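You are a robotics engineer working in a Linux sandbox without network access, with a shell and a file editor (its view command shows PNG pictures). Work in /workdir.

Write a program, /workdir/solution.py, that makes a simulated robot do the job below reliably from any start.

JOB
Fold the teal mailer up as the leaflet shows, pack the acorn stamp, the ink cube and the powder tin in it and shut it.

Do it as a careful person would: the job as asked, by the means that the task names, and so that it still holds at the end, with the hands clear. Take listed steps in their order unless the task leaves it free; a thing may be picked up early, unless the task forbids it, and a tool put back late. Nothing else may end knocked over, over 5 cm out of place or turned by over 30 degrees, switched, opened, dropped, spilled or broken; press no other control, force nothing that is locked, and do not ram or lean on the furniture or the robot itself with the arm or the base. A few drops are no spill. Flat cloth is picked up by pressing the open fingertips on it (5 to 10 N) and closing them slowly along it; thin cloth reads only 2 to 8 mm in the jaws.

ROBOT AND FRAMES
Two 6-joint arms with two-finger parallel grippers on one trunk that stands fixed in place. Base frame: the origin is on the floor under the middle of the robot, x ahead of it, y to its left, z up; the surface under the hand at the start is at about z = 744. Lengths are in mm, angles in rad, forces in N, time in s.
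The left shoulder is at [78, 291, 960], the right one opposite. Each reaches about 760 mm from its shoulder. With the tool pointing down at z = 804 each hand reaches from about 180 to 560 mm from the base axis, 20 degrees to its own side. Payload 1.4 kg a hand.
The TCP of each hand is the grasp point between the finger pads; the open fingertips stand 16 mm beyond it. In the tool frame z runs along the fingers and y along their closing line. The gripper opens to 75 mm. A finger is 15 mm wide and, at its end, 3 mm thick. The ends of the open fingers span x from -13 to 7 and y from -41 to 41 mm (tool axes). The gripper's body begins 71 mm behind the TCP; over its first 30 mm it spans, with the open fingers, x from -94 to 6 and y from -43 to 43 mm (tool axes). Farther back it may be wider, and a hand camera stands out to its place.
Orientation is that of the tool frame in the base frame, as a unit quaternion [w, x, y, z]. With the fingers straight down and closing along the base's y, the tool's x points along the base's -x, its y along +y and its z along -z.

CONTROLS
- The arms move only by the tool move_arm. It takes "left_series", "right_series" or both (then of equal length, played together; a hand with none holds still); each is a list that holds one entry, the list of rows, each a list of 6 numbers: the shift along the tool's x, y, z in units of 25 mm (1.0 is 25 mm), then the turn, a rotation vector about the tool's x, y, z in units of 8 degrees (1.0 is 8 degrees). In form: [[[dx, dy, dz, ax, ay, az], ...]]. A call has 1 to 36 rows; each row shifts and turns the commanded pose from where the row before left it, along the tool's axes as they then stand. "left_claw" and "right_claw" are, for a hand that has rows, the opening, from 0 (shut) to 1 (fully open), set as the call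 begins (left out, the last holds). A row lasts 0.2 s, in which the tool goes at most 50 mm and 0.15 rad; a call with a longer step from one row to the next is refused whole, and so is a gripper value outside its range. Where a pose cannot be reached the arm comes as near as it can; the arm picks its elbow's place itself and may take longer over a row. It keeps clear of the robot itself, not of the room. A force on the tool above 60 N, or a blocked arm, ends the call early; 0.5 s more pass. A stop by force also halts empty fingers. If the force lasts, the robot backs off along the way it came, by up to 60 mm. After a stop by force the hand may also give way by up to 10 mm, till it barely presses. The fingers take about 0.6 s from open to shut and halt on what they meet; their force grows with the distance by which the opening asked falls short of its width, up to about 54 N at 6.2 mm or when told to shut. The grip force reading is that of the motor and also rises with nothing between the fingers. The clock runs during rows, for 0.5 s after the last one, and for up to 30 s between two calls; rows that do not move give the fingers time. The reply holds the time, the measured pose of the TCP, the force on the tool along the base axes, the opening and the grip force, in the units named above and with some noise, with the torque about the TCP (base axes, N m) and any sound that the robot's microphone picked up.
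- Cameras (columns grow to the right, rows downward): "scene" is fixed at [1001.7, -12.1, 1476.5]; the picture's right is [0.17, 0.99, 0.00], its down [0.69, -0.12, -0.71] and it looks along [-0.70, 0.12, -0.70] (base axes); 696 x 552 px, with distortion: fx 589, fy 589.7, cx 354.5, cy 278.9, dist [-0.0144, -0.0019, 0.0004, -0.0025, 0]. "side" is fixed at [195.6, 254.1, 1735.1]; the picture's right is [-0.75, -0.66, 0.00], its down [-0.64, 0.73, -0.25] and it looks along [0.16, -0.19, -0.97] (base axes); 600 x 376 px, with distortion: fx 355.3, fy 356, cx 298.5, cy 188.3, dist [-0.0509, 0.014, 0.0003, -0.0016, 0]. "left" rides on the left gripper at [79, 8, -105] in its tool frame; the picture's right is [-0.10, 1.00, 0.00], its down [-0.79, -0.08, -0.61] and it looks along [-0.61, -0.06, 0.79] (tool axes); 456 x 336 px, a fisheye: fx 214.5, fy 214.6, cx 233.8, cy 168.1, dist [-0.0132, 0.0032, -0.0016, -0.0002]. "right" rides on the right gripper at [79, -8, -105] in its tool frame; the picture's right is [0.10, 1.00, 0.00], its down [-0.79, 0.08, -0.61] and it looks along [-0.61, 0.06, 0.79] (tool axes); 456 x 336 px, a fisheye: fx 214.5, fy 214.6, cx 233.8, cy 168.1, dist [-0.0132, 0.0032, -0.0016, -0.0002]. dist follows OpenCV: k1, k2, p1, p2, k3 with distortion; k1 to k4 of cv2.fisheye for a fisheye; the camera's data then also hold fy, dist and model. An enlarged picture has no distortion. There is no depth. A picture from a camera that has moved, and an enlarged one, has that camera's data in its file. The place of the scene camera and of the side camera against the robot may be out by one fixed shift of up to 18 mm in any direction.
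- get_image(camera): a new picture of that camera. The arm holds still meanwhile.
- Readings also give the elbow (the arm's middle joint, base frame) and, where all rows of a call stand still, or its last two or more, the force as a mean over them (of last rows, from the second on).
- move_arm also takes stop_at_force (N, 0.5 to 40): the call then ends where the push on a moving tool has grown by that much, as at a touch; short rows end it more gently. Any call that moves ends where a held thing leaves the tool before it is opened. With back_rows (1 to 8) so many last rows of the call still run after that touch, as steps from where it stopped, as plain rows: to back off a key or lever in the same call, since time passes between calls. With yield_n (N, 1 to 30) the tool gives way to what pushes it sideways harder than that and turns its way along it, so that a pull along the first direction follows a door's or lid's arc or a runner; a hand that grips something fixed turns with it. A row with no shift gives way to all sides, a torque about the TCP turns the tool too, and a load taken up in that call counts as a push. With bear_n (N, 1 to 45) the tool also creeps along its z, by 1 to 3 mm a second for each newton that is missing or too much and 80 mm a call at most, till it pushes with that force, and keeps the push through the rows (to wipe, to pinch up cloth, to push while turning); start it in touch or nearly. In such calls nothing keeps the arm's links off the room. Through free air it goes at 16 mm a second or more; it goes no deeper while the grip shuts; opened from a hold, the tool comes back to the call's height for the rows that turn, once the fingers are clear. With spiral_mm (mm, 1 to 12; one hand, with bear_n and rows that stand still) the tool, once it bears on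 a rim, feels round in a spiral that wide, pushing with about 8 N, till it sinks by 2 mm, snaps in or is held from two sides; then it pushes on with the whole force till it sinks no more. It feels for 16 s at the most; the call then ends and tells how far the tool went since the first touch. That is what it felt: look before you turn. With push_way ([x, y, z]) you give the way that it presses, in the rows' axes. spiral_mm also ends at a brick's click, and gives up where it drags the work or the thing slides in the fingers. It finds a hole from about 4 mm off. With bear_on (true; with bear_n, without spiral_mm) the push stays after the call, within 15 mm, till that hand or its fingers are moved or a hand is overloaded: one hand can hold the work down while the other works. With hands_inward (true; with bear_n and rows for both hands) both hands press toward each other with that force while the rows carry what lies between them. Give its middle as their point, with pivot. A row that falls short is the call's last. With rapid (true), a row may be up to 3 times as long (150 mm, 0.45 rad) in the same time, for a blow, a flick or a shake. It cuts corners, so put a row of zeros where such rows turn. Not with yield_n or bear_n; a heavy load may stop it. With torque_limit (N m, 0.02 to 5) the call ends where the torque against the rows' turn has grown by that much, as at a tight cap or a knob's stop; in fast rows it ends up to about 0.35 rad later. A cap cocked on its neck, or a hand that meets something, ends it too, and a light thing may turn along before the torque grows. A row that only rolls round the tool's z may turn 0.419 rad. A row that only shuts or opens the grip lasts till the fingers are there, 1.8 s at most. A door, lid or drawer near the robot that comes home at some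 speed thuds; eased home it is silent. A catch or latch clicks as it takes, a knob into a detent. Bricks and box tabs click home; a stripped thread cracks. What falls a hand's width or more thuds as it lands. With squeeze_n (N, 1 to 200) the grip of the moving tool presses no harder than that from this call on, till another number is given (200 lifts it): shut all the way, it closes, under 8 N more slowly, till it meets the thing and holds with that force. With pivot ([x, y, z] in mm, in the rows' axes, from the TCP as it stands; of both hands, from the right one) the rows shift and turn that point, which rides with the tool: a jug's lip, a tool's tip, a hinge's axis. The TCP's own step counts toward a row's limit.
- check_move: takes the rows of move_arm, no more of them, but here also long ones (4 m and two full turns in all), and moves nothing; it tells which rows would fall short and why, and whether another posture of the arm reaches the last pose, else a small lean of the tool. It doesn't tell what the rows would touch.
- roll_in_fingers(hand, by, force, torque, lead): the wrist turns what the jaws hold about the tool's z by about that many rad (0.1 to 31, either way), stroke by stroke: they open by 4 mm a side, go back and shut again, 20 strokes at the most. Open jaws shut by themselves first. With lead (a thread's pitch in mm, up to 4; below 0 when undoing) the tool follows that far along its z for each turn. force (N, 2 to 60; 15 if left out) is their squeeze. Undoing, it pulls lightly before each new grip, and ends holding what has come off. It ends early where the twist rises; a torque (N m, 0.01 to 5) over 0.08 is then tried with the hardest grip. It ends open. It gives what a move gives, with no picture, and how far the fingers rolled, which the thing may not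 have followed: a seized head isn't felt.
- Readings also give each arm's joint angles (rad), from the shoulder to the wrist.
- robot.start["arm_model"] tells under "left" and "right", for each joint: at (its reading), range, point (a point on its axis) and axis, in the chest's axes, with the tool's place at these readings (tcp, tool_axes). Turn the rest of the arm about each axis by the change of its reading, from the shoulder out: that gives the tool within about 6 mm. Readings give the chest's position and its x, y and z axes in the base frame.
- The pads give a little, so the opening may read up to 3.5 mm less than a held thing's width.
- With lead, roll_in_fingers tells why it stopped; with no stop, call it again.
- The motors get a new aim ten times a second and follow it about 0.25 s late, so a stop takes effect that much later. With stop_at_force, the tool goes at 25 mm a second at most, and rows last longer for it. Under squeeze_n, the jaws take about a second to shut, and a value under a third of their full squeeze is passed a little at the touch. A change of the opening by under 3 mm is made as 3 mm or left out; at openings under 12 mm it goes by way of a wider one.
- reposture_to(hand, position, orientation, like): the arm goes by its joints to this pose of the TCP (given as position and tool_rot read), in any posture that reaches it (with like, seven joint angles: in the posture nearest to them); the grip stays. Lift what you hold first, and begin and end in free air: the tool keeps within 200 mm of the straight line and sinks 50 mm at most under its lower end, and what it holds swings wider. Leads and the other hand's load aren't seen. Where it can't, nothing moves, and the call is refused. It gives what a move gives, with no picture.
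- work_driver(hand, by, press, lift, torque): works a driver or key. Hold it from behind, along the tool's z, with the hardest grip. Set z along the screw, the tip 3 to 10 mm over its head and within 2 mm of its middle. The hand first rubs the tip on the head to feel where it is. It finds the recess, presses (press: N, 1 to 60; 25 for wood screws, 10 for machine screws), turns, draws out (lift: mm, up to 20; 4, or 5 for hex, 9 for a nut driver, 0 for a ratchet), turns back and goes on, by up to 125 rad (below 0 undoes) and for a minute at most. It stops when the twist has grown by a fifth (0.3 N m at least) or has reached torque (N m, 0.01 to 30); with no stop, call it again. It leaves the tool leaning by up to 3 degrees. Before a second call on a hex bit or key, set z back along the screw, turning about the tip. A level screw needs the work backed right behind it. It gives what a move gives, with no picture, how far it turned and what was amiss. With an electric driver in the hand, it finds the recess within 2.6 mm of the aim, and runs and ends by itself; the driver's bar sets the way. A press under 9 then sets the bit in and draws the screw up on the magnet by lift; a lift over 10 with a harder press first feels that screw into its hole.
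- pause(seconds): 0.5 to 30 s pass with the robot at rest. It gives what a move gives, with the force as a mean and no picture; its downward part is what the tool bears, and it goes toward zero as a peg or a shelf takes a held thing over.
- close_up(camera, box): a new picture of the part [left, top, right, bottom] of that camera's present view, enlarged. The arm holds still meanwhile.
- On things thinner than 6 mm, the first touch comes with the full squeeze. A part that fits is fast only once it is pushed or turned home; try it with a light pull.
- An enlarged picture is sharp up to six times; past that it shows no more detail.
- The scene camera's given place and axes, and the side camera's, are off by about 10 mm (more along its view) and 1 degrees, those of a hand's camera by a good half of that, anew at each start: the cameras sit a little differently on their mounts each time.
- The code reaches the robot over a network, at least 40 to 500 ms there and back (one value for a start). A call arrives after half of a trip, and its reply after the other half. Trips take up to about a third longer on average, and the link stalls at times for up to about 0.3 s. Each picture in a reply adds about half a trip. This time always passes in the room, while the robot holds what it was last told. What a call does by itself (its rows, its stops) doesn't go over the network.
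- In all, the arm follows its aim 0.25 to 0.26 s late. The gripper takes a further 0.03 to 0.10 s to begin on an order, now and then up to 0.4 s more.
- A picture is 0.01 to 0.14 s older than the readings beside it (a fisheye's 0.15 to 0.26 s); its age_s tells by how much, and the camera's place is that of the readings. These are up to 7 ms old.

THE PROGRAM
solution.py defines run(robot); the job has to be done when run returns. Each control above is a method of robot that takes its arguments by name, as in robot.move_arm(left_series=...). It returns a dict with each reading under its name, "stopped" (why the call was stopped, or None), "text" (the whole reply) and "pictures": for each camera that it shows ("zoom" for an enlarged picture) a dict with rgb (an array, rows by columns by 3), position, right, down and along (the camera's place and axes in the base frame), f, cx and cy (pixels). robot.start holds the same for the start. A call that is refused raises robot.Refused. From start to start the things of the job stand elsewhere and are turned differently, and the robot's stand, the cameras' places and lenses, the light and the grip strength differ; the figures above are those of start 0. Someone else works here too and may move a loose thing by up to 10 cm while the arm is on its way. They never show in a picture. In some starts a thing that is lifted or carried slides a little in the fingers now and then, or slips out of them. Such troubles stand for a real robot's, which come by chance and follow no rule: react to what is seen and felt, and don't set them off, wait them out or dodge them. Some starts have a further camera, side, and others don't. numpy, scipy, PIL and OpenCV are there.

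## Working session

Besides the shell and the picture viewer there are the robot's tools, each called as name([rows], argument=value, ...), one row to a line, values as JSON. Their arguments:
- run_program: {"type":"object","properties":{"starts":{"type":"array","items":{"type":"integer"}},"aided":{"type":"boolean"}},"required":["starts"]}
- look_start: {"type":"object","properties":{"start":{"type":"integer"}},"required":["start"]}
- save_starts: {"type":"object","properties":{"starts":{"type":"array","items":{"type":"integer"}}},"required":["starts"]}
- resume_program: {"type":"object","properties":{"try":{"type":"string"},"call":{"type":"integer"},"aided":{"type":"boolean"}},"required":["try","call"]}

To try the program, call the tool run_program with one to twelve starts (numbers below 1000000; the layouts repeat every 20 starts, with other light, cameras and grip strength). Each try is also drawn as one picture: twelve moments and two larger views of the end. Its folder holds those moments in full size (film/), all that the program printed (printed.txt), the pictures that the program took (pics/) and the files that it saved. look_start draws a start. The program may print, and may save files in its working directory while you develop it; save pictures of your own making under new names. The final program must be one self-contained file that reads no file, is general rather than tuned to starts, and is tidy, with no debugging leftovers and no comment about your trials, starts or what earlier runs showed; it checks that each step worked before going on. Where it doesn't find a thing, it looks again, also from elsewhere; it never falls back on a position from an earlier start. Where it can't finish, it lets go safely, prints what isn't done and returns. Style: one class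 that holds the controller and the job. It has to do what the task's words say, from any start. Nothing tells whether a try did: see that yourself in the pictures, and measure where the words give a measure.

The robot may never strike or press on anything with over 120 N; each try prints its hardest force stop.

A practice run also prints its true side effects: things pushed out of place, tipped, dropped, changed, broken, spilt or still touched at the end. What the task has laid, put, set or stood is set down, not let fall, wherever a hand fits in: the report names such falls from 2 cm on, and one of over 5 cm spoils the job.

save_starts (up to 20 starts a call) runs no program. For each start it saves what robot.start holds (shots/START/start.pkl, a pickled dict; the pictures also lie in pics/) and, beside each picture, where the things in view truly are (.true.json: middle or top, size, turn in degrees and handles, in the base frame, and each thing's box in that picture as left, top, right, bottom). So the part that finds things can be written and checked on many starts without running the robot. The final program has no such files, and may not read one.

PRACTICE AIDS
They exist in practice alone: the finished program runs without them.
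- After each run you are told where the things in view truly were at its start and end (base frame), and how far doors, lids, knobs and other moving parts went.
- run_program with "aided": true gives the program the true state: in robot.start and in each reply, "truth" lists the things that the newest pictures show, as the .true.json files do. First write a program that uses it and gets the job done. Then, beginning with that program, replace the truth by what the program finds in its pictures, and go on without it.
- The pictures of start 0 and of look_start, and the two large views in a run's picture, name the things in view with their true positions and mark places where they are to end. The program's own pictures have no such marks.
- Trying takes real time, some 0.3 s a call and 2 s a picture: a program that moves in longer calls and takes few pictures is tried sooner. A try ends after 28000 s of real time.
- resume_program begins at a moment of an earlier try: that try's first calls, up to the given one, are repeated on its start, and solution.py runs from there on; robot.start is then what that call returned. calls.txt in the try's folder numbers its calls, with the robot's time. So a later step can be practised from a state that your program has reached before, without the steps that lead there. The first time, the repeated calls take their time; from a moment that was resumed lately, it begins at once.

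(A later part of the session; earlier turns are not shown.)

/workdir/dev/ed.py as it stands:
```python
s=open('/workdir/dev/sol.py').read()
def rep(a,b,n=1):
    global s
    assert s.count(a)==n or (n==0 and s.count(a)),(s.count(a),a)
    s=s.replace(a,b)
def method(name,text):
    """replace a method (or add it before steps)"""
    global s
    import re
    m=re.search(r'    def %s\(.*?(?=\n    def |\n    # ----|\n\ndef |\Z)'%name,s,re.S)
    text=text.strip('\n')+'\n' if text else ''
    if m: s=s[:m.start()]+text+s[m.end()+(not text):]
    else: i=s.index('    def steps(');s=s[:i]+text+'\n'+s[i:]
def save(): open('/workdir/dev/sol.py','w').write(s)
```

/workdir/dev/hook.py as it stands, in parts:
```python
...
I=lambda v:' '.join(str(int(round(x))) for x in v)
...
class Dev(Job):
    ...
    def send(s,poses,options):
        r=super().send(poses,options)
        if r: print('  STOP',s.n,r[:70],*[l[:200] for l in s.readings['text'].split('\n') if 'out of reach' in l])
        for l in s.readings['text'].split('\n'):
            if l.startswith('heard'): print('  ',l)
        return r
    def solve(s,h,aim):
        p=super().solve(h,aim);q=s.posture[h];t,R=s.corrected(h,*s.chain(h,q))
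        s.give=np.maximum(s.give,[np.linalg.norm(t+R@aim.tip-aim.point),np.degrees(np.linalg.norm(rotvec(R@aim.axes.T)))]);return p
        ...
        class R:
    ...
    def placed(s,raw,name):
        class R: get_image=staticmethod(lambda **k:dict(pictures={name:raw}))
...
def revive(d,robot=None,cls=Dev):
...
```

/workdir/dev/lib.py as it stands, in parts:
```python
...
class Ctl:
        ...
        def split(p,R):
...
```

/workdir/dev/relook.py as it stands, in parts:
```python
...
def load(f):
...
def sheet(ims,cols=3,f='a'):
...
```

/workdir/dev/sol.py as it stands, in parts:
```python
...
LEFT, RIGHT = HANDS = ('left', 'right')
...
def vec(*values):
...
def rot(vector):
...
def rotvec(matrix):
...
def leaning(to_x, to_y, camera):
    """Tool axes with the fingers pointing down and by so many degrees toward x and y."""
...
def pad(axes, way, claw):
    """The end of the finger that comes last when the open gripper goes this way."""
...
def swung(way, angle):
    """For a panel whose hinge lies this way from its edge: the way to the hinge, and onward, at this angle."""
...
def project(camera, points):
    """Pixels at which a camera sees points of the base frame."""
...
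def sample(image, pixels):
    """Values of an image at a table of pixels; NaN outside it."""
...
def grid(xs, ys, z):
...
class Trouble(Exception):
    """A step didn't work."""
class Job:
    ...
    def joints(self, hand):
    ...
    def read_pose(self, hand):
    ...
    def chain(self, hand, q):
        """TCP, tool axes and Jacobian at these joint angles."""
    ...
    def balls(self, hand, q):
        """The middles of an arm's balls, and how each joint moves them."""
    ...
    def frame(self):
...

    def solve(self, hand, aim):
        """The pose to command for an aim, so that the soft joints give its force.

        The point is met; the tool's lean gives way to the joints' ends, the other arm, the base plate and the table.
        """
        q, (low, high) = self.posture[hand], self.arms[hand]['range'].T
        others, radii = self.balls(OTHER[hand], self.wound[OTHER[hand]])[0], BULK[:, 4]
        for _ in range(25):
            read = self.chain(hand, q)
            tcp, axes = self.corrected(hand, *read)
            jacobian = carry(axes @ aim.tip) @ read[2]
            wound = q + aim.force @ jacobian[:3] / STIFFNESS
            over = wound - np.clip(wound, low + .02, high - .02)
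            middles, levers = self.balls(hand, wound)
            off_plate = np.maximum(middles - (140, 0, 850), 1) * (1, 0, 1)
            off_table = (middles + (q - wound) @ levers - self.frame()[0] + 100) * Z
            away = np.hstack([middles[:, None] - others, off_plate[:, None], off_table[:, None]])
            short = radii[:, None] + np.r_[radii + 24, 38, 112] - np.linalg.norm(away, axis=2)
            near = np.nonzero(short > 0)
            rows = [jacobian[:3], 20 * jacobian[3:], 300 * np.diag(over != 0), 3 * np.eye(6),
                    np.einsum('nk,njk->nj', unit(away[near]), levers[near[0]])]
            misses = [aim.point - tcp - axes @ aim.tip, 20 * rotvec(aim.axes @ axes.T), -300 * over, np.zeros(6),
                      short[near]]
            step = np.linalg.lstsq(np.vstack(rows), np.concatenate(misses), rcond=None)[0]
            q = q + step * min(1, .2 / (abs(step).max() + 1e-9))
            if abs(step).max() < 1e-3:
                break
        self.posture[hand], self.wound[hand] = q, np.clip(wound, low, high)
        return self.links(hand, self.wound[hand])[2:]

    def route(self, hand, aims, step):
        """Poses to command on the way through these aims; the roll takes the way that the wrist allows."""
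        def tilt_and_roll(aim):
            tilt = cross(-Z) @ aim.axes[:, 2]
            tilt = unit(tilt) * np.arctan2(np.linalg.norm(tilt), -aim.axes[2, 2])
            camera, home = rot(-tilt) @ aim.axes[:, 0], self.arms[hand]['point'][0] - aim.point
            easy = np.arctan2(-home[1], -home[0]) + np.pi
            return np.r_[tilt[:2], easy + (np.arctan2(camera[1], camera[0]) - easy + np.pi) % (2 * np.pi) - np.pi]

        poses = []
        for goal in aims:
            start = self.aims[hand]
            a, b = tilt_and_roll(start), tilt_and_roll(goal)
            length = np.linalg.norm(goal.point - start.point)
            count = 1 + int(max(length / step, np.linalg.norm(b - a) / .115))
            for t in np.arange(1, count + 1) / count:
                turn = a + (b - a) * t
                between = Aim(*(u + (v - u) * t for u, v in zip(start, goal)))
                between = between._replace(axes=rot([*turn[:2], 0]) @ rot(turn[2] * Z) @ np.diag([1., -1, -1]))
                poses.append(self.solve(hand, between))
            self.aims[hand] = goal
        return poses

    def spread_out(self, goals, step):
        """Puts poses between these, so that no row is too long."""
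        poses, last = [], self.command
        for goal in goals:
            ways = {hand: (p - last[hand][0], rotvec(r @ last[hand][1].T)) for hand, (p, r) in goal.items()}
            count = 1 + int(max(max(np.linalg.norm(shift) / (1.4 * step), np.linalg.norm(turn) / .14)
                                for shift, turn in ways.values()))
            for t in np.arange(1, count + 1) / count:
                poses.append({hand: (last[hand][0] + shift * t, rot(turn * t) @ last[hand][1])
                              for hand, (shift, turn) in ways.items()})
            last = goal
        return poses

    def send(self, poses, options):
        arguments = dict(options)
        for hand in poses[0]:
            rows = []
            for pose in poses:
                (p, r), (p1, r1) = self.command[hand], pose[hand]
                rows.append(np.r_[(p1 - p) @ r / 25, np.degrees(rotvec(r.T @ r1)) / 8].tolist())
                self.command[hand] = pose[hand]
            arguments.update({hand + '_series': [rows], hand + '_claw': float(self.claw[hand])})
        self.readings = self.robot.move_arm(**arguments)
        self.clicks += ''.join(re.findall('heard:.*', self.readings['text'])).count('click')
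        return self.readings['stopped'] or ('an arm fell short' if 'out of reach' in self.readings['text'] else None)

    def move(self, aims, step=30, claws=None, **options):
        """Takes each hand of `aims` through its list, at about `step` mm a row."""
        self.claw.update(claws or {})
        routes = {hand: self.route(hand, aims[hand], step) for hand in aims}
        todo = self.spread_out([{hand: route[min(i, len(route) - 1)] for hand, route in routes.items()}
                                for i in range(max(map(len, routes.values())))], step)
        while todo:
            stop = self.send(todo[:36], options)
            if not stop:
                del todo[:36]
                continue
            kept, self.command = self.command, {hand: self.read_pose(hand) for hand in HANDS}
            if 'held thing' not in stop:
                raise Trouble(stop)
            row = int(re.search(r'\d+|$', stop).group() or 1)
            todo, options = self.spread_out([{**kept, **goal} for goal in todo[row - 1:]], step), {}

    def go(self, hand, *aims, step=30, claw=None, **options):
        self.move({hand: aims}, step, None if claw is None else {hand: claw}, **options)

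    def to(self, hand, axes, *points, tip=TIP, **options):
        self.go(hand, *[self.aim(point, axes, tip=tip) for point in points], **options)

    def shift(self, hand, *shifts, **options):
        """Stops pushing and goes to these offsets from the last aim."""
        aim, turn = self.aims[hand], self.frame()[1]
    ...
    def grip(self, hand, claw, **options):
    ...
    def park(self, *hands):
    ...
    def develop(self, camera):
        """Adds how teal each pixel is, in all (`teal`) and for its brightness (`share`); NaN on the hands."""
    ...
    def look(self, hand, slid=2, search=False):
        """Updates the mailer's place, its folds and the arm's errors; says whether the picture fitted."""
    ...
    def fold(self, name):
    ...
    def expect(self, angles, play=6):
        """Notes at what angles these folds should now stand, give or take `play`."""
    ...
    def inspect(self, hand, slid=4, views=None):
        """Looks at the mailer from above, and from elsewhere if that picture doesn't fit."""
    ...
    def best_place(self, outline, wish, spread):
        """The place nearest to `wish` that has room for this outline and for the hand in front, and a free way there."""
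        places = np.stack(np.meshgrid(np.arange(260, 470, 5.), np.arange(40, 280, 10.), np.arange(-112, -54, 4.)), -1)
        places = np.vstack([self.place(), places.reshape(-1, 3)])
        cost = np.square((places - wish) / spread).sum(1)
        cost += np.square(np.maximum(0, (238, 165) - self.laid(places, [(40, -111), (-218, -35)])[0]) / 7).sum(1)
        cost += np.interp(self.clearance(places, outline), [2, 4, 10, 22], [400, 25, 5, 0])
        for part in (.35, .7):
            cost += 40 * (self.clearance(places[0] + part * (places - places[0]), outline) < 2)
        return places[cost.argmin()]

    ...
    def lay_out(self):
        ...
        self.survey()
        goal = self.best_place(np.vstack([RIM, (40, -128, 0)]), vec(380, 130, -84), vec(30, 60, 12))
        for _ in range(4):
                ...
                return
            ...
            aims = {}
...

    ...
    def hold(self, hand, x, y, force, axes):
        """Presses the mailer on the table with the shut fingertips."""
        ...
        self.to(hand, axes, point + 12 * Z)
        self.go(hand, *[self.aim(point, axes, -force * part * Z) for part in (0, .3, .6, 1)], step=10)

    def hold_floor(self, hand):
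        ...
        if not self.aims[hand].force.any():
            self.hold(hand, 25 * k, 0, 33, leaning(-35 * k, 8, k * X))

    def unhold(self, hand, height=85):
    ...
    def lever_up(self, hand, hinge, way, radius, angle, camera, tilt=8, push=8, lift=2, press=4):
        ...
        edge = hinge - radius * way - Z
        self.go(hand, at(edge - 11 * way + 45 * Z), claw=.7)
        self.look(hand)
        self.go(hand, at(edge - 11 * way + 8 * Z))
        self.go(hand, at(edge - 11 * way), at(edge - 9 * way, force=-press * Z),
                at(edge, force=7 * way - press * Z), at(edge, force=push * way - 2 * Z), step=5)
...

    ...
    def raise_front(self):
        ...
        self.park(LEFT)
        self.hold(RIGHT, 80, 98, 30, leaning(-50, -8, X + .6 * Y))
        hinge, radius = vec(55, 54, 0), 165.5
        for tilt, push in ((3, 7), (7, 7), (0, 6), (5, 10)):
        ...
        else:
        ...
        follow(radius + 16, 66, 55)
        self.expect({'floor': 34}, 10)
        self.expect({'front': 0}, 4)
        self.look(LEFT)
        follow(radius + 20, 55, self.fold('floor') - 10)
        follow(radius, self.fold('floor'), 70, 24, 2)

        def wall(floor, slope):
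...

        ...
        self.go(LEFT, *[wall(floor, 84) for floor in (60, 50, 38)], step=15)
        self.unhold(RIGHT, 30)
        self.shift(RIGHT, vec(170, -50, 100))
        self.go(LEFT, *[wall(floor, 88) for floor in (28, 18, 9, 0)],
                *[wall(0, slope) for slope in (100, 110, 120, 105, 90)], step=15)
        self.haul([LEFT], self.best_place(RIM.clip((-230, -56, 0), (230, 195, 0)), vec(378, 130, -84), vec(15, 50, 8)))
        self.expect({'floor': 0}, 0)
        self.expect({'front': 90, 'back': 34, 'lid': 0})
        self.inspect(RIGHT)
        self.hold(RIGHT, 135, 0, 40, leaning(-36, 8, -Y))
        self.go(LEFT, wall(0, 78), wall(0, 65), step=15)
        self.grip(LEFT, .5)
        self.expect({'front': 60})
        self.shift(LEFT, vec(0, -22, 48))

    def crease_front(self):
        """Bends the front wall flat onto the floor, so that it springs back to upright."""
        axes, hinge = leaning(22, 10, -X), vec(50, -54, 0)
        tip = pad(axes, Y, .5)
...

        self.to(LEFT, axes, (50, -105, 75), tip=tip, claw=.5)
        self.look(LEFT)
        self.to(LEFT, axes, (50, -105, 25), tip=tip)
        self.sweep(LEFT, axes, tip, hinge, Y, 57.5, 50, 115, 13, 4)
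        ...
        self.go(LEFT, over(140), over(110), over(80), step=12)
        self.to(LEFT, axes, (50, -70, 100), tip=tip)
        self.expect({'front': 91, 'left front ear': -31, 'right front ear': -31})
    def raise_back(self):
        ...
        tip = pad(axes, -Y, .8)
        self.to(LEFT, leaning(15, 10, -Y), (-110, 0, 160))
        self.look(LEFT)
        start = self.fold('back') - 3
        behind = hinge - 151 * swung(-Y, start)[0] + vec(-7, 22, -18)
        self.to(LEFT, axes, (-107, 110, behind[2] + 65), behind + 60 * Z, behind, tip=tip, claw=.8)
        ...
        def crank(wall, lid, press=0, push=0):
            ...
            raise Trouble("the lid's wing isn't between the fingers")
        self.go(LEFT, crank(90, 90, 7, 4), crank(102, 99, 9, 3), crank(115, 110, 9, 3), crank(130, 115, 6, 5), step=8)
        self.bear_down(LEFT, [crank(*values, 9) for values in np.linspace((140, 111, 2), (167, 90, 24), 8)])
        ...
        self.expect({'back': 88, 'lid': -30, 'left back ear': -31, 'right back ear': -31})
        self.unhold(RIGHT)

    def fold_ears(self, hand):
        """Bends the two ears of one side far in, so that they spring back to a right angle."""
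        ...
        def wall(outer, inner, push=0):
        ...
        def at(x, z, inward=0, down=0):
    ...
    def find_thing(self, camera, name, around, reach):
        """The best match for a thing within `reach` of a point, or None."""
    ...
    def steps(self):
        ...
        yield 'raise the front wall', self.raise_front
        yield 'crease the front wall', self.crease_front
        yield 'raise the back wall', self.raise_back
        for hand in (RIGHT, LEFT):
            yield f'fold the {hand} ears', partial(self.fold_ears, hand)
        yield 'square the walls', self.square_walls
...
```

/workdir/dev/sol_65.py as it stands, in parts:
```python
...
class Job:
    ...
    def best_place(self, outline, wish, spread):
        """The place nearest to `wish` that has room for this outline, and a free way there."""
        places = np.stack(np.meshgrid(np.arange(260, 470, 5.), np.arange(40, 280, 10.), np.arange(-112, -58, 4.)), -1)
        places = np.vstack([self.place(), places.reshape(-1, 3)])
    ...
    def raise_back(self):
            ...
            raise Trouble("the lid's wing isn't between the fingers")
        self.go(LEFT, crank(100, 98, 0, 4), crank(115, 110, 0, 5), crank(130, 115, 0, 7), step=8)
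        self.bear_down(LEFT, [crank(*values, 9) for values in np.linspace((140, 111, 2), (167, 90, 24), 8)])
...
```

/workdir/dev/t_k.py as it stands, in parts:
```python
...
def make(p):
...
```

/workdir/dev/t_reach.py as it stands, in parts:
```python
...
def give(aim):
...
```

View /workdir/v/a.png

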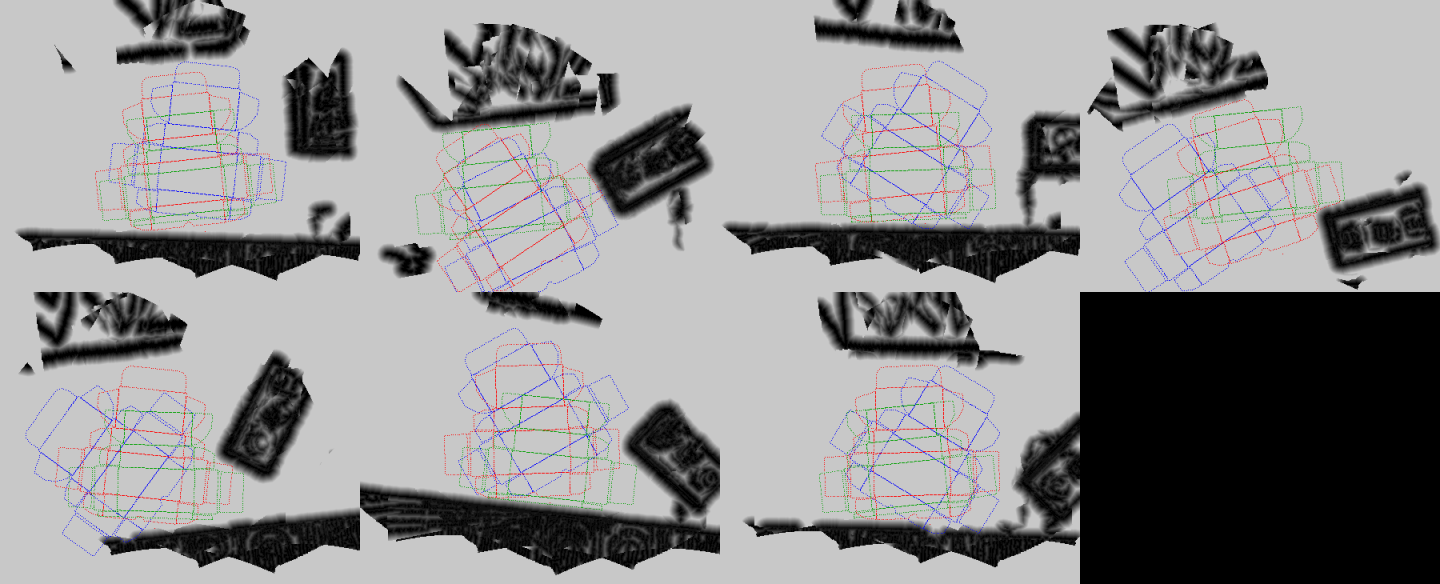

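```bash
cd /workdir/dev; python - <<'E'
from ed import *
rep("self.hold(RIGHT, 80, 98, 30, leaning(-50, -8, X + .6 * Y))","self.hold(RIGHT, 80, 99, 36, leaning(-48, -8, X + .5 * Y))")
rep("hinge, radius = vec(55, 54, 0), 165.5","hinge, radius = vec(40, 54, 0), 165.5")
rep("""        follow(radius + 20, 55, self.fold('floor') - 10)
""","""        follow(radius + 14, 55, self.fold('floor') + 3)
        self.to(LEFT, axes, hinge - radius * swung(Y, self.fold('floor') - 2)[0] - (0, 11, 20), tip=pad(axes, Y, .7))
""")
rep("""        self.unhold(RIGHT, 30)
        self.shift(RIGHT, vec(170, -50, 100))
""","""        self.unhold(RIGHT, 30)
        self.shift(RIGHT, vec(100, 0, 50), vec(190, -50, 100))
""")
rep("""        self.inspect(RIGHT)
        self.hold(RIGHT, 135, 0, 40, leaning(-36, 8, -Y))
        self.go(LEFT, wall(0, 78), wall(0, 65), step=15)
        self.grip(LEFT, .5)
        self.expect({'front': 60})
        self.shift(LEFT, vec(0, -22, 48))
""","""        self.inspect(RIGHT, views=((240, -20, 150), (270, 30, 170)))
        self.grip(LEFT, .5)
        self.shift(LEFT, vec(0, -22, 48), vec(-30, -10, 110), vec(-220, 30, 130))
""")
rep("""        self.expect({'floor': 0}, 0)
        self.expect({'front': 90, 'back': 34, 'lid': 0})
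""","""        self.go(LEFT, wall(0, 78), wall(0, 62), step=15)
        self.expect({'front': 60, 'back': self.fold('floor'), 'lid': 0})
        self.expect({'floor': 0}, 0)
""")
rep("self.expect({'floor': 34}, 10)","self.expect({'floor': 24}, 8)")
rep("axes, hinge = leaning(22, 10, -X), vec(50, -54, 0)","axes, hinge = leaning(22, 10, -X), vec(-50, -54, 0)")
rep("""        self.to(LEFT, axes, (50, -105, 75), tip=tip, claw=.5)
""","""        self.hold(RIGHT, 42, 28, 36, leaning(-45, 10, X))
        self.to(LEFT, axes, (-150, -90, 110), (-50, -105, 75), tip=tip, claw=.5)
""")
rep("(50, -105, 25)","(-50, -105, 25)");rep("(50, -70, 100)","(-50, -70, 100), (-170, -50, 110)")
rep("crank(90, 90, 7, 4), crank(102, 99, 9, 3), crank(115, 110, 9, 3), crank(130, 115, 6, 5)","crank(100, 98, 0, 4), crank(115, 110, 0, 5), crank(130, 115, 0, 7)")
rep("""        self.to(LEFT, leaning(15, 10, -Y), (-110, 0, 160))
        self.look(LEFT)
""","""        self.to(LEFT, leaning(20, 10, -Y), (-150, 0, 160))
        self.hold(RIGHT, 25, -29, 38, leaning(-38, 32, X))
        self.inspect(LEFT, views=((150, 0, 160), (180, 30, 180)))
""")
rep("vec(-7, 22, -18)","vec(-7, 17, -18)")
rep("""        yield 'crease the front wall', self.crease_front
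        yield 'raise the back wall', self.raise_back
""","""        yield 'raise the back wall', self.raise_back
        yield 'crease the front wall', self.crease_front
""")
rep("""        self.unhold(RIGHT)

    def fold_ears""","""        self.unhold(RIGHT, 100)

    def fold_ears""")
save()
E
(STAY=1 MU=.25 ./s -p 290,200,-56 -t 4 > /tmp/o.txt &  MU=.22 ./s -t 4 > /tmp/o2.txt; wait); sed -n '/^== 2/,$p' /tmp/o2.txt;  sed -n '/^== 2/,$p' /tmp/o.txt | grep -E 'GIVE|yaw|!|FAIL'
```

```text
== 2 raise the front wall, from call 3
 832 R 81 98 5 e 1 -1 -1 F 1 -1 36 g2 |  {Rpad-/bw:31 Rpad+/bw:6}
 796 L 41 -111 -1 e 1 1 0 F 0 -8 2 g53 |  {Lpad+/fw:4 Lpad-/table:4 Lpad-/fw:3}
 801 L 37 -103 44 e -3 2 0 F -1 -8 -1 g53 | fw=3 bw=14 X=378 Y=123 Z=751 tilt=15
 801 L 38 -11 150 e -2 2 0 F -2 -7 5 g53 GIVE 2 10 | bw=64 X=409 Y=127 Z=786 yaw=-86 tilt=64 {!ARM4-2}
 805 L 38 -15 162 e 0 2 -1 F 0 1 -1 g52 | fw=0 bw=25 X=383 Y=125 Z=761 tilt=26
 847 L 43 1 133 e 3 1 1 F -1 -5 1 g53 | fw=3 bw=68 X=412 Y=128 Z=788 tilt=69 {Lpad-/fw:4 !ARM4-2}
 853 L 44 7 129 e 4 1 -1 F 0 -1 -3 g4 | fw=9 bw=66 X=410 Y=126 tilt=67 {Lpad-/fw:33 Lpad+/fw:32 Lfin+/fw:10 Lfin-/fw:9}
 856 L 46 -26 100 e 6 8 3 F 3 3 3 g4 GIVE 1 6 | fw=42 bw=40 X=393 Y=122 Z=772 yaw=-84 tilt=40 {!ARM4-2}
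 857 R 80 99 7 e 0 0 0 F 0 -1 1 g0 | Y=124 {!ARM4-2}
 857 R 80 100 38 e 0 1 1 F 0 -5 0 g0 |  {!ARM4-2}
 858 GIVE 0 8 | 
 859 L 42 -50 32 e 2 4 1 F 0 0 1 g3 | fw=88 bw=27 X=379 Y=122 Z=738 tilt=1
   place 374 121 -84 -> 380 130 -84 room [99.]
 725 L 34 -43 32 e 2 4 1 F 1 1 1 g2 | X=385 Y=130
 862 L 41 -67 28 e 1 1 0 F 1 1 0 g4 | fw=61 X=381
 867 L -181 -39 158 e 0 1 0 F 4 1 0 g38 | fw=59
   fw=59 bw=26 X=381 Y=130 Z=737 yaw=-83
== 3 raise the back wall, from call 30
 894 R 26 -30 5 e 1 -1 -1 F 0 -1 39 g2 | fw=55 {Rfin+/fw:1 Rpad-/floor:36 Rpad+/floor:4}
 898 L -106 210 43 e 1 0 2 F 0 0 1 g60 | bw=23 {Lpad+/llw:0}
 899 L -103 85 129 e -3 4 1 F -3 5 2 g60 | bw=74 l=7 llw=2 {Lpad-/llw:3}
 906 L -101 63 84 e -1 -1 1 F -3 3 1 g2 | bw=81 l=2 llw=-1 X=379 {Lpad-/llw:51 Lpad+/llw:38}
 909 L -97 10 72 e 3 4 5 F -4 3 11 g2 | bw=123 l=-7 {Rfin+/fw:0}
 821 L -97 -4 60 e 3 -5 -1 F 0 4 10 g2 | bw=141 l=-31 {floor/lbe:4 floor/rbe:4 lbe/low:2 rbe/row:2}
 821 L -98 -8 56 e 2 -8 -2 F 0 3 8 g2 | bw=146 l=-39 lbe=-4 rbe=-4 X=377 yaw=-81 {floor/lbe:13 floor/rbe:13 Rfin+/fw:0}
 821 L -99 -10 52 e 1 -8 -3 F 2 5 13 g2 | bw=150 l=-47 llw=-4 lbe=-8 rbe=-8 Y=132
 821 L -101 -12 47 e -1 -10 -5 F 0 4 14 g2 | bw=155 l=-55 lbe=-15 rbe=-15 X=375
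 821 L -102 -14 43 e -2 -11 -6 F 2 6 16 g3 | bw=160 l=-62 lbe=-24 rbe=-24 {Lfin+/llw:21 Lfin-/llw:19}
 821 L -104 -15 38 e -4 -12 -8 F 4 3 13 g2 | bw=165 l=-71 lbe=-33 rbe=-33 Y=134 yaw=-79
 821 L -107 -17 30 e -7 -14 -11 F 6 5 12 g3 | bw=172 l=-82 lbe=-52 rbe=-52 X=373 Y=136
 821 L -111 -16 25 e -11 -14 -13 F 6 2 13 g2 | bw=178 l=-90 lbe=-59 rbe=-58 Y=138 {lbe/llw:5}
 911 L -110 41 79 e -10 -8 -2 F -3 -1 0 g2 | bw=100 l=-23 lbe=-48 rbe=-48 X=376 Y=134 {Rfin+/fw:1}
 912 L -101 49 81 e -1 0 0 F -1 0 0 g45 | bw=97 l=-35 llw=1
 913 L -199 -1 112 e 1 0 0 F 1 4 0 g45 | bw=88 l=-38
 915 R 25 -30 6 e 0 -1 0 F 0 -2 1 g0 | Y=132 yaw=-81
   fw=54 bw=88 l=-39 lbe=-48 rbe=-48 X=377 Y=132 Z=737 yaw=-81
== 4 crease the front wall, from call 53
 878 R 43 27 6 e 1 -1 -1 F 1 -1 36 g2 |  {Rpad-/floor:26 Rpad+/floor:10}
 882 L -50 -37 42 e 0 -1 1 F 0 -7 7 g38 | fw=109 X=380 {Lpad-/fw:6}
 883 L -51 -25 39 e -1 -7 0 F 0 -7 8 g38 | fw=119 X=383 Y=135 yaw=-84
 821 L -51 -19 35 e -1 -4 -1 F 1 -4 9 g38 | fw=130
 821 L -51 -16 32 e -1 -3 -2 F 2 -3 10 g38 | fw=137 {floor/lfe:0 floor/rfe:0}
 821 L -51 -13 29 e -1 -2 -2 F 2 -3 11 g38 | fw=142 {floor/lfe:4 floor/rfe:4 lfe/low:2 rfe/row:2}
 821 L -50 -11 26 e 0 -2 -2 F 2 -2 13 g37 | fw=147 lfe=-4 rfe=-4 {floor/lfe:12 floor/rfe:12}
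 821 L -50 -10 23 e 0 -1 -2 F 2 -2 16 g37 | fw=151 lfe=-8 rfe=-8
 821 L -50 -8 20 e 0 -1 -3 F 3 -1 17 g37 | fw=156 bw=86 lfe=-17 rfe=-17
 821 L -50 -6 16 e 0 -1 -4 F 4 0 16 g37 | fw=162 lfe=-28 rfe=-28
 821 L -50 -5 10 e 0 0 -6 F 5 2 11 g37 | fw=170 lfe=-51 rfe=-51
 821 L -50 -5 7 e 0 -1 -7 F 5 3 12 g37 | fw=176 lfe=-55 rfe=-55
 885 L -50 -63 53 e 0 0 0 F -1 3 -1 g38 | fw=91 lfe=-48 rfe=-48
   fw=90 bw=86 l=-40 lfe=-48 lbe=-47 rfe=-48 rbe=-47 X=383 Y=135 Z=737 yaw=-84
OK to 4 call 72 clock 137.8
real 26
 832 GIVE 0 9 | 
 832 GIVE 0 9 | 
 832 R 81 97 5 e 1 -2 -1 F 0 6 34 g2 GIVE 4 8 |  {Rpad-/bw:40 Rpad+/bw:5}
 793 GIVE 0 10 | 
 795 L 39 -122 7 e -1 0 0 F 0 -2 2 g52 GIVE 2 15 |  {!ARM4-2 !PLATE}
 796 L 41 -110 0 e 1 2 1 F -3 -8 2 g53 GIVE 2 14 | Y=203 {Lpad+/fw:11 Lpad-/fw:7 Lpad-/table:3 !ARM4-2 !PLATE}
 801 L 35 -102 44 e -5 3 -1 F 1 -8 -1 g53 GIVE 4 13 | fw=4 bw=14 X=292 Y=209 Z=750 yaw=-59 tilt=14 {!ARM4-2 !PLATE}
 801 L 37 -10 150 e -3 3 0 F -2 -6 4 g53 GIVE 1 11 | bw=63 X=319 Y=226 Z=786 yaw=-61 tilt=63 {Lj5/Rfore:20 !ARM4-2}
 845 L 38 -104 84 e -2 1 0 F 3 2 0 g52 GIVE 0 8 |  {Lj5/Rfore:27 !ARM4-2}
 846 L 40 -109 46 e 0 0 1 F -3 2 1 g52 GIVE 1 10 |  {!ARM4-2}
 847 L 39 -5 132 e -1 -5 1 F -2 -6 1 g53 GIVE 1 11 | fw=6 bw=64 X=320 Y=228 Z=786 tilt=65 {Lpad-/fw:4 Lj5/Rfore:19 Rbody/row:2 !ARM4-2}
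 853 L 44 4 129 e 4 -2 -1 F 1 -3 -2 g2 | fw=13 Y=223 yaw=-59 {Lpad-/fw:52 Lpad+/fw:52 Rbody/rfe:1}
 856 L 44 -28 99 e 4 7 2 F 3 0 3 g3 GIVE 0 7 | fw=42 bw=38 X=306 Y=214 Z=771 tilt=39 {Lfin+/fw:12 Lfin-/fw:17}
 857 R 81 99 7 e 0 0 0 F -1 -7 1 g0 GIVE 0 10 | X=302 yaw=-56
 857 GIVE 0 11 | 
 858 GIVE 0 19 | 
 725 L 117 -27 33 e -2 4 2 F 0 0 1 g3 | fw=84 X=386 Y=138 yaw=-85
 733 L 126 -29 33 e 3 3 2 F 0 0 1 g4 GIVE 1 6 | fw=88 Y=131 {!ARM4-6}
 862 L 42 -67 28 e 2 2 1 F 1 1 0 g5 | fw=61 X=381 yaw=-83
 865 R 239 -21 150 e -1 -1 0 F -2 2 0 g0 GIVE 0 14 | Z=740
   fw=60 bw=24 X=380 Y=134 Z=737 yaw=-82
 821 L -98 -8 56 e 2 -7 -2 F 1 4 12 g2 | bw=146 l=-39 llw=-3 lbe=-4 rbe=-4 yaw=-80 {floor/lbe:12 floor/rbe:12 Rfin+/fw:0}
   fw=54 bw=87 l=-38 lbe=-48 rbe=-48 X=377 Y=135 Z=737 yaw=-80
 883 L -51 -27 39 e -1 -8 -1 F 0 -7 8 g38 | fw=120 X=382 yaw=-83
   fw=91 bw=86 l=-40 lfe=-48 lbe=-47 rfe=-48 rbe=-47 X=382 Y=138 Z=737 yaw=-83
```

```bash
cd /workdir/dev; cat > t_k2.py <<'E'
from t_k import *
import itertools
G=np.array([(x,y,z) for z,l,_,w in FINGER[1:3] for x in(l,7) for y in(-w,w)]+[(x,y,z) for z in(-70,-90) for x in(-94,6) for y in(-44,44)]+[(88+a,b,-120+c) for a in(-14,14) for b in(-20,20) for c in(-14,14)])
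def sol1(j,h,aim):
    j.give=np.zeros(2);j.solve(h,aim);j.give=np.zeros(2);j.solve(h,aim);return j.give.copy()
for p in((290,200,-56),(290,195,-68),(325,110,-68),(380,130,-84),(460,170,-88),(400,240,-96)):
    j=make(p);j.park(*HANDS);far=j.wound[LEFT];q0=dict(j.posture);o,Q=j.frame();R=[]
    for lx,ly,ca in itertools.product((-40,-48,-56,-64),(-16,-6,6),(45,25,0,-120,-140)):
        j.wound[LEFT]=far;j.posture=dict(q0)
        g=sol1(j,RIGHT,j.aim((80,99,6),leaning(lx,ly,vec(cos(ca),sin(ca),0)),-36*Z))
        t,A=j.chain(RIGHT,j.posture[RIGHT])[:2];P=(t+G@A.T-o)@Q
        clear=min(P[:,2].min(),((P-54*Y)@swung(Y,70)[1]).min())
        if g[0]>2 or g[1]>6 or clear<0: continue
        BR=j.balls(RIGHT,j.wound[RIGHT])[0];wr=j.wound[RIGHT];j.wound[RIGHT]=q0[RIGHT];gs=[]
        for t in(0,25,48,66):
            sol1(j,LEFT,j.aim(vec(20,80,0)-165*swung(Y,t)[0],leaning(0,3,-X),7*swung(Y,t)[0]))
            gs.append((np.linalg.norm(j.balls(LEFT,j.wound[LEFT])[0][:,None]-BR,axis=2)-BULK[:,4]-BULK[:,4:]).min())
        R.append((-round(min(gs)),lx,ly,ca,I(g),round(clear),I(gs)))
    print(p,len(R));[print('   ',r) for r in sorted(R)[:6]]
E
python t_k2.py | grep -v '^ [0-9]'
```

```text
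(290, 200, -56) 2
    (-1, -48, 6, 0, '1 5', 10, '1 1 30 31')
    (8, -40, 6, 0, '2 3', 10, '-7 -8 19 18')
(290, 195, -68) 8
    (-26, -48, -16, 25, '0 3', 17, '52 26 33 39')
    (-25, -48, -6, 0, '0 2', 17, '51 25 35 40')
    (-22, -48, -6, 25, '0 2', 4, '49 22 31 37')
    (-21, -40, -16, 45, '1 2', 0, '42 21 29 40')
    (-15, -40, -6, 0, '1 2', 21, '44 15 21 24')
    (-13, -48, 6, 0, '0 4', 17, '41 13 23 32')
(325, 110, -68) 8
    (-9, -48, -16, 25, '0 2', 14, '48 10 9 21')
    (-5, -48, -6, 25, '0 1', 4, '48 13 5 27')
    (-3, -48, -6, 0, '0 2', 15, '53 9 3 26')
    (2, -48, 6, 0, '0 3', 16, '47 4 -2 17')
    (4, -40, -16, 25, '1 2', 21, '32 -4 7 18')
    (9, -40, -6, 0, '0 0', 21, '46 -2 -9 7')
(380, 130, -84) 10
    (-46, -48, -16, 0, '0 2', 13, '62 46 56 57')
    (-35, -48, -16, 25, '0 3', 17, '56 35 41 41')
    (-34, -48, -6, 0, '0 3', 17, '55 34 41 42')
    (-30, -48, -6, 25, '0 3', 4, '43 30 36 45')
    (-30, -40, -16, 45, '0 0', 5, '52 30 32 34')
    (-28, -40, -16, 25, '0 0', 21, '49 29 28 29')
(460, 170, -88) 2
    (-34, -48, 6, 0, '1 5', 14, '34 37 43 49')
    (-28, -40, 6, 0, '1 2', 13, '28 31 36 42')
(400, 240, -96) 9
    (-65, -48, -6, 0, '0 4', 20, '78 83 74 65')
    (-61, -48, -16, 25, '0 5', 20, '65 78 71 61')
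    (-59, -48, -6, 25, '0 5', 3, '59 75 65 65')
    (-59, -40, -16, 25, '2 2', 20, '66 77 69 59')
    (-58, -48, 6, 0, '0 6', 17, '58 70 58 59')
    (-57, -40, -16, 45, '0 0', 5, '67 74 67 57')
```

```bash
cd /workdir/dev; sed -i 's/(80,99,6)/(128,89,6)/; s/vec(20,80,0)/vec(30,80,0)/; s/(290,200,-56),(290,195,-68)/(290,200,-62)/; s/sorted(R)\[:6\]/sorted(R)[:4]/; s/(-40,-48,-56,-64),(-16,-6,6),(45,25,0,-120,-140)/(-44,-50),(-22,-14,-6),(25,12,0)/; s/g\[1\]>6/g[1]>12/' t_k2.py; python t_k2.py | grep -v '^ [0-9]'
```

```text
(290, 200, -62) 5
    (-46, -50, -14, 25, '0 4', 2, '65 46 58 69')
    (-37, -50, -6, 0, '2 3', 5, '49 37 57 73')
    (-35, -50, -6, 12, '0 4', 16, '59 35 45 54')
    (-33, -44, -6, 0, '2 2', 15, '57 33 43 51')
(325, 110, -68) 11
    (-34, -50, -14, 0, '0 3', 11, '68 34 39 56')
    (-30, -50, -22, 25, '0 5', 13, '65 30 33 46')
    (-28, -50, -14, 25, '0 3', 7, '72 37 28 47')
    (-26, -50, -14, 12, '0 4', 15, '70 33 26 43')
(380, 130, -84) 15
    (-73, -50, -22, 0, '0 3', 11, '88 73 80 85')
    (-66, -50, -14, 0, '0 3', 13, '85 66 67 72')
    (-62, -50, -22, 12, '0 5', 13, '83 62 66 67')
    (-62, -50, -22, 25, '0 5', 15, '77 62 62 65')
(460, 170, -88) 7
    (-90, -50, -14, 0, '1 10', 4, '90 98 101 103')
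    (-84, -50, -6, 0, '1 6', 14, '84 92 94 96')
    (-80, -50, -22, 25, '1 10', 9, '80 97 98 100')
    (-78, -44, -14, 0, '0 11', 6, '78 85 86 87')
(400, 240, -96) 16
    (-105, -50, -22, 0, '0 3', 14, '119 125 118 105')
    (-100, -44, -22, 0, '1 1', 18, '117 121 113 100')
    (-97, -50, -14, 0, '0 5', 16, '100 115 107 97')
    (-93, -44, -22, 12, '0 0', 15, '100 115 105 93')
```

```bash
cd /workdir/dev; python - <<'E'
from ed import *
rep("self.hold(RIGHT, 80, 99, 36, leaning(-48, -8, X + .5 * Y))","self.hold(RIGHT, 126, 87, 36, leaning(-50, -14, X + .25 * Y))")
rep("hinge, radius = vec(40, 54, 0), 165.5","hinge, radius = vec(30, 54, 0), 165.5")
rep("(40, -111)","(30, -111)");rep("(40, -128, 0)","(30, -128, 0)")
rep("np.arange(-112, -54, 4.)","np.arange(-112, -58, 4.)")
rep("(238, 165)","(230, 160)")
rep("np.r_[radii + 24, 38, 112]","np.r_[radii + 24 + margin, 35 + margin, 112]")
rep("def solve(self, hand, aim):","def solve(self, hand, aim, margin=0):")
rep("np.clip(wound, low + .02, high - .02)","np.clip(wound, low + .02 + margin / 200, high - .02 - margin / 200)")
rep('"""Poses to command on the way through these aims;','"""Aims in small steps on the way through these;')
rep("""        poses = []
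        for goal in aims:""","""        steps = []
        for goal in aims:""")
rep("""                between = between._replace(axes=rot([*turn[:2], 0]) @ rot(turn[2] * Z) @ np.diag([1., -1, -1]))
                poses.append(self.solve(hand, between))
            self.aims[hand] = goal
        return poses""","""                steps.append(between._replace(axes=rot([*turn[:2], 0]) @ rot(turn[2] * Z) @ np.diag([1., -1, -1])))
            self.aims[hand] = goal
        return steps""")
method('spread_out','''
    def spread_out(self, goals, step):
        """Puts poses between these, so that no row is too long. Gives each with the number of the goal it leads to."""
        poses, last = [], self.command
        for number, goal in enumerate(goals):
            ways = {hand: (p - last[hand][0], rotvec(r @ last[hand][1].T)) for hand, (p, r) in goal.items()}
            count = 1 + int(max(max(np.linalg.norm(shift) / (1.4 * step), np.linalg.norm(turn) / .14)
                                for shift, turn in ways.values()))
            for t in np.arange(1, count + 1) / count:
                poses.append((number, {hand: (last[hand][0] + shift * t, rot(turn * t) @ last[hand][1])
                                       for hand, (shift, turn) in ways.items()}))
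            last = goal
        return poses
''')
rep("""        return self.readings['stopped'] or ('an arm fell short' if 'out of reach' in self.readings['text'] else None)""",
"""        return self.readings['stopped'] or ''.join(re.findall(r'\\w+ hand out of reach.*', self.readings['text']))""")
method('move','''
    def move(self, aims, step=30, claws=None, **options):
        """Takes each hand of `aims` through its list, at about `step` mm a row.

        Where an arm falls short, it goes on with wider margins; where card leaves the fingers, it just goes on.
        """
        self.claw.update(claws or {})
        routes = {hand: self.route(hand, aims[hand], step) for hand in aims}
        rest, margin, kept = range(max(map(len, routes.values()))), 0, {}
        while rest:
            todo = self.spread_out([kept | {hand: self.solve(hand, route[min(i, len(route) - 1)], margin)
                                            for hand, route in routes.items()} for i in rest], step)
            while todo and not (stop := self.send([pose for _, pose in todo[:36]], options)):
                del todo[:36]
            if not todo:
                return
            rest = rest[todo[min(int(re.search(r'\\d+|$', stop).group() or 1), len(todo)) - 1][0]:]
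            if self.readings['stopped']:
                kept, options = dict(self.command), {}
            for hand in HANDS if self.readings['stopped'] else aims:
                self.command[hand], self.posture[hand] = self.read_pose(hand), self.joints(hand)
            margin += 5 * ('out of reach' in stop)
            if margin > 20 or not re.search('held thing|out of reach', stop):
                raise Trouble(stop)
''')
rep("""        self.go(hand, at(edge - 11 * way + 45 * Z), claw=.7)
        self.look(hand)
        self.go(hand, at(edge - 11 * way + 8 * Z))
        self.go(hand, at(edge - 11 * way), at(edge - 9 * way, force=-press * Z),""","""        start = edge - np.clip(at(edge).point[0] - 205, 6, 11) * way
        self.go(hand, at(edge + 45 * Z), claw=.7)
        self.look(hand)
        self.go(hand, at(start + 8 * Z))
        self.go(hand, at(start), at(start + 2 * way, force=-press * Z),""")
save()
s=open('hook.py').read()
s=s.replace("def solve(s,h,aim):\n        p=super().solve(h,aim)","def solve(s,h,aim,m=0):\n        p=super().solve(h,aim,m)").replace("""r[:70],*[l[:200] for l in s.readings['text'].split('\\n') if 'out of reach' in l])""","r[:220])")
open('hook.py','w').write(s)
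E
python --version
(STAY=1 MU=.25 ./s -p 295,200,-62 -t 3 > /tmp/o.txt &  STAY=1 MU=.22 ./s -p 460,170,-88 -t 3 > /tmp/o2.txt; wait); sed -n '/^== 2/,/^== 3/p' /tmp/o.txt;  sed -n '/^== 2/,$p' /tmp/o2.txt | grep -E 'GIVE|yaw|!|FAIL'
```

```text
Python 3.13.15
== 2 raise the front wall, from call 3
 839 GIVE 0 8 | 
 839 GIVE 0 7 | 
 839 R 127 85 6 e 1 -2 -1 F 0 7 35 g2 GIVE 3 7 |  {Rpad+/rbe:14 Rpad-/rbe:30 Rcam/table:5}
 802 L 29 -117 8 e -1 1 1 F -1 2 2 g52 |  {!PLATE}
 803 L 25 -108 -1 e -5 4 0 F 0 -7 1 g53 | X=297 Y=204 {Lpad+/fw:6 Lpad-/fw:6 !PLATE}
 808 L 21 -99 45 e -9 7 0 F -1 -6 -2 g53 | fw=3 bw=14 X=301 Y=208 Z=752 yaw=-65 tilt=15
 808 L 24 -8 150 e -6 5 0 F -3 -5 3 g53 | bw=63 X=330 Y=223 Z=786 yaw=-67 tilt=63
 812 L 24 -13 163 e 1 1 -1 F 1 -1 -1 g52 | fw=0 bw=24 X=306 Y=213 Z=760 tilt=25
 853 L 29 -110 44 e -1 0 1 F -1 2 2 g52 | tilt=23 {Lpad+/fw:0}
 854 L 31 -1 132 e 1 -1 1 F -1 -5 2 g53 | fw=3 bw=64 X=335 Y=228 Z=786 yaw=-69 tilt=65 {Lpad-/fw:3}
 860 L 34 6 132 e 4 0 1 F 3 -2 4 g3 | fw=14 bw=62 X=330 Y=224 yaw=-67 tilt=63 {Lpad-/fw:51 Lpad+/fw:50}
 863 L 37 -28 99 e 7 6 1 F 1 1 1 g3 | fw=44 bw=38 X=310 Y=211 Z=771 yaw=-64 tilt=38
 864 R 127 88 7 e 0 1 0 F 0 0 0 g0 GIVE 0 7 | X=306 Y=216 yaw=-62 {Lfin+/fw:12 Lfin-/fw:14}
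 864 GIVE 0 7 | 
 865 GIVE 0 10 | 
 866 L 32 -50 32 e 2 4 1 F 1 1 1 g3 | fw=88 bw=25 X=295 Y=208 Z=738 tilt=1
   place 294 200 -62 -> 380 130 -84 room [99.]
 731 L 111 -16 32 e 1 3 1 F -1 0 2 g5 | X=382 Y=139 yaw=-84
 740 L 113 -15 32 e 3 4 1 F 0 0 1 g3 | X=385 Y=137
 869 L 31 -67 28 e 1 1 0 F 1 1 0 g4 | fw=61 X=380
 872 GIVE 0 9 | 
 874 L -184 -39 158 e 0 1 0 F 4 1 0 g38 | fw=59
   fw=59 bw=25 X=380 Y=137 Z=737 yaw=-83
== 3 raise the back wall, from call 30
 839 GIVE 0 6 | 
 839 GIVE 0 5 | 
 839 R 127 86 6 e 1 -1 -1 F -3 7 34 g2 GIVE 3 7 |  {Rpad+/rbe:17 Rpad-/rbe:31}
 803 L 26 -107 -1 e -4 5 0 F -2 -7 0 g53 | X=464 Y=173 yaw=-90 {Lpad+/fw:4 Lpad-/table:5 Lpad-/fw:6}
 808 L 25 -7 150 e -5 6 -1 F -3 -7 2 g53 | bw=63 X=503 Y=175 Z=786 yaw=-93 tilt=63
 854 L 31 0 133 e 1 0 1 F -1 -6 1 g53 | fw=3 bw=63 X=514 Y=180 Z=786 yaw=-98 tilt=64 {Lpad-/fw:3}
 860 L 34 5 132 e 4 -1 2 F 3 -2 4 g4 | fw=18 bw=59 X=506 Z=784 yaw=-95 tilt=60 {Lpad-/fw:50 Lpad+/fw:48}
 863 L 38 -30 99 e 8 4 2 F 2 -1 3 g4 | fw=49 bw=34 X=480 Y=176 Z=768 yaw=-91 tilt=35
 864 R 128 89 8 e 1 1 1 F 2 -4 0 g0 | fw=46 bw=36 X=478 Y=184 Z=772 yaw=-87 tilt=37
 731 L 72 -127 32 e 1 5 1 F 1 2 1 g3 | X=384 Y=141 yaw=-84
   fw=57 bw=24 X=380 Y=141 Z=737 yaw=-83
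 828 L -98 -8 56 e 2 -7 -2 F -1 5 12 g2 | bw=146 l=-39 llw=-3 lbe=-4 rbe=-4 yaw=-81 {floor/lbe:13 floor/rbe:13}
 828 L -103 -14 42 e -3 -12 -7 F 3 3 13 g2 | bw=160 l=-63 lbe=-24 rbe=-24 X=374 yaw=-79 {Lfin+/llw:15 Lfin-/llw:15}
 922 R 25 -30 6 e 0 -1 0 F 0 -2 1 g0 | yaw=-81
   fw=53 bw=87 l=-39 lbe=-48 rbe=-48 X=377 Y=142 Z=737 yaw=-81
```

```bash
cd /workdir/dev; python - <<'E'
from ed import *
rep("self.hold(RIGHT, 126, 87, 36, leaning(-50, -14, X + .25 * Y))","self.hold(RIGHT, 126, 87, vec(-1, -2.5, -38), leaning(-47, -14, X + .3 * Y))")
rep("self.hold(RIGHT, 42, 28, 36,","self.hold(RIGHT, 42, 28, vec(0, -2, -38),")
rep("self.hold(RIGHT, 25, -29, 38,","self.hold(RIGHT, 25, -29, vec(0, 2, -38),")
rep("self.hold(hand, 25 * k, 0, 33,","self.hold(hand, 25 * k, 0, vec(-2 * k, 0, -36),")
rep("-force * part * Z) for part","force * part) for part")
save()
E
W=150 ./o 062_start42 14; cat t_it.py; cat relook.py | head -30
```

```text
== 14 find the things, from call 281
 1166 look35 R 0.89  d 1 0 0 0 tip 0 0 0
   place 382 162 -85 -> 380 110 -84 room [28.]
 1182 look36 R 0.82  d 0 -2 0 0 tip -2 0 0
 725#291 R 140 -16 29 F -3 1 0 g9 | X=380 Y=110
   find 37 acorn stamp 0.90 425 -179 53 40 a72 424 -181
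   find 38 ink cube None 357 -155
   find 39 powder tin None 294 -119
   find 40 acorn stamp 0.60 423 -178 49 39 a72 424 -181
   find 41 ink cube None 357 -155
   find 42 powder tin 1.80 290 -119 44 44 aNone 294 -119
   find 43 acorn stamp 0.22 436 -172 30 50 a23 424 -181
   find 44 ink cube None 357 -155
   find 45 powder tin None 294 -119
   find 46 acorn stamp None 424 -181
   find 47 ink cube None 357 -155
   find 48 powder tin None 294 -119
   find 49 acorn stamp 0.79 421 -179 51 39 a72 424 -181
   find 50 ink cube None 357 -155
   find 51 powder tin 0.92 290 -117 44 44 aNone 294 -119
FAILED 14 find the things the ink cube isn't in view
from relook import *
ims=[]
for f in sorted(glob.glob('/workdir/runs/061*/data.pkl')):
    st,D=pickle.load(open(f,'rb'));j=revive(st);j.table_hue={};k,raw,a=load(f[:-8]+'look007.pkl');j.readings=k.readings;j.develop(j.placed(raw,a[0]));print(f[14:25]);off=j.frame()[0]-j.truth['']['centre']
    for tag,c,j.readings in D[2:]:
        c=j.develop(c);o=tag[:6]
        for n in (STAMP,CUBE,TIN):
            t=j.truth[n];t0=time.time();r=j.find_thing(c,n,vec(470,-200,0),280) if tag=='survey' else j.find_thing(c,n,t['centre'],110)
            col=np.log(sample(c['smooth'],project(c,grid(np.arange(-14,15.),np.arange(-14,15.),18)+(r.foot if r else t['centre'])))+4)
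            o+=' | '+(f'{I((r.foot-t["centre"]-off)[:2])} s {I(r.sides)} '+(f'{j.debug:.2f}' if n==TIN else f'a {(r.angle-t["yaw"]+45)%90-45:.0f}') if r else 'NONE')+('?' if np.isnan(col).any() else '')
        print('  ',o)
    0 and print(j.table_hue[RIGHT]*100,[j.truth[n]['size'] for n in (STAMP,CUBE,TIN)])
"""relook.py [-t] [-d] RUN:ids ...   replay saved looks offline; -t true folds as prior; draws v/a.png"""
from hook import *
def load(f):
    pre,raw,args,truth=pickle.load(open(f,'rb'));j=revive(pickle.loads(pre));j.truth=truth
    class R: get_image=staticmethod(lambda **k:dict(pictures={args[0]:raw}))
    j.robot=R;j.shares=[];return j,raw,args
def draw(j,raw,name,tag):
    im=(255*(cv2.resize(raw['rgb'][...,::-1],None,fx=1.5,fy=1.5,interpolation=cv2.INTER_CUBIC)/255)**.7).astype('u1')
    for p,v,o,g in zip(*j.debug):
        if v: cv2.circle(im,tuple(np.clip(p*1.5+.75,-9,9999).astype(int).tolist()),2 if o else 1,[[(255,0,255),(0,255,255)],[(0,0,255),(0,255,0)]][int(o)][int(g)],-1)
    cv2.putText(im,tag,(3,16),0,.6,(0,0,255),2);return im
def sheet(ims,cols=3,f='a'):
    cols=min(cols,len(ims))
    while len(ims)%cols: ims.append(0*ims[0])
    cv2.imwrite(f'/workdir/v/{f}.png',np.vstack([np.hstack(ims[i:i+cols]) for i in range(0,len(ims),cols)]))
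def files(args):
    for a in args:
        if a[0]=='-': continue
        run,_,ids=a.partition(':')
        for f in sorted(glob.glob(f'/workdir/runs/{run}*/look*.pkl')):
            if not ids or int(f[-7:-4]) in eval(f'np.r_[{ids.replace("-",":1+")}]'): yield f
if __name__=='__main__':
    ims=[]
    for f in files(sys.argv[1:]):
        j,raw,(name,spreads,a,k)=load(f);tf=j.true_folds() if j.truth else j.folds
        if '-t' in sys.argv: j.folds=tf.copy()
        if '-r' in sys.argv:
            lock=[n for n in PANELS if any(tf[NUMBER[h+' top']]>80 and (n in('front','back') or h in n and 'wing' not in n) for h in HANDS)]
            j.play=np.array([6.*(abs(tf[i])>3 and n not in lock) for n,i in NUMBER.items()]);j.folds=tf+np.random.randn(len(tf))*j.play*1.3
        t0=time.time();p0=j.tip(name);ok=Job.look(j,name,*a,**k)
```

```bash
cd /workdir/dev; cat > t_f.py <<'E'
"""t_f.py RUN:ids  show finder inputs"""
from relook import *
def loadf(f):
    pre,raw,(n,a),truth=pickle.load(open(f,'rb'));j=revive(pickle.loads(pre));j.truth=truth;return j,j.develop(j.placed(raw,RIGHT)),n,a
if __name__=='__main__':
  ims=[]
  for arg in sys.argv[1:]:
    run,ids=arg.split(':')
    for i in ids.split(','):
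        j,c,n,a=loadf(glob.glob(f'/workdir/runs/{run}*/find{int(i):03d}.pkl')[0]);r=Job.find_thing(j,c,n,*a);print(i,n,r,j.table_hue[RIGHT]*100)
        p=j.truth[n]['centre'] if j.truth else a[0];G=project(c,grid(p[0]+np.arange(56,-56,-1/3),p[1]+np.arange(56,-56,-1/3),j.frame()[0][2]+23));w=np.nan_to_num(sample(c['smooth'],G));L=np.log(w+4)
        ims.append(np.hstack([c['rgb'][...,::-1],w[...,::-1].clip(0,255)]+[np.dstack([(v*200).clip(0,255)]*3) for v in(L[...,0]-L[...,1],L[...,0]-L[...,2])]).astype('u1'));print(np.percentile((L[...,0]-L[...,1])[120:216,120:216],[30,50,70,80,90])*100)
  sheet(ims,1)
E
python t_f.py 062_start42:38,41
```

```text
38 ink cube None [100.  102.1  89.9]
[ 0.   0.   0.   8.7 26. ]
41 ink cube None [100.  102.1  89.9]
[ 6.3 14.8 27.4 32.2 42.1]
```

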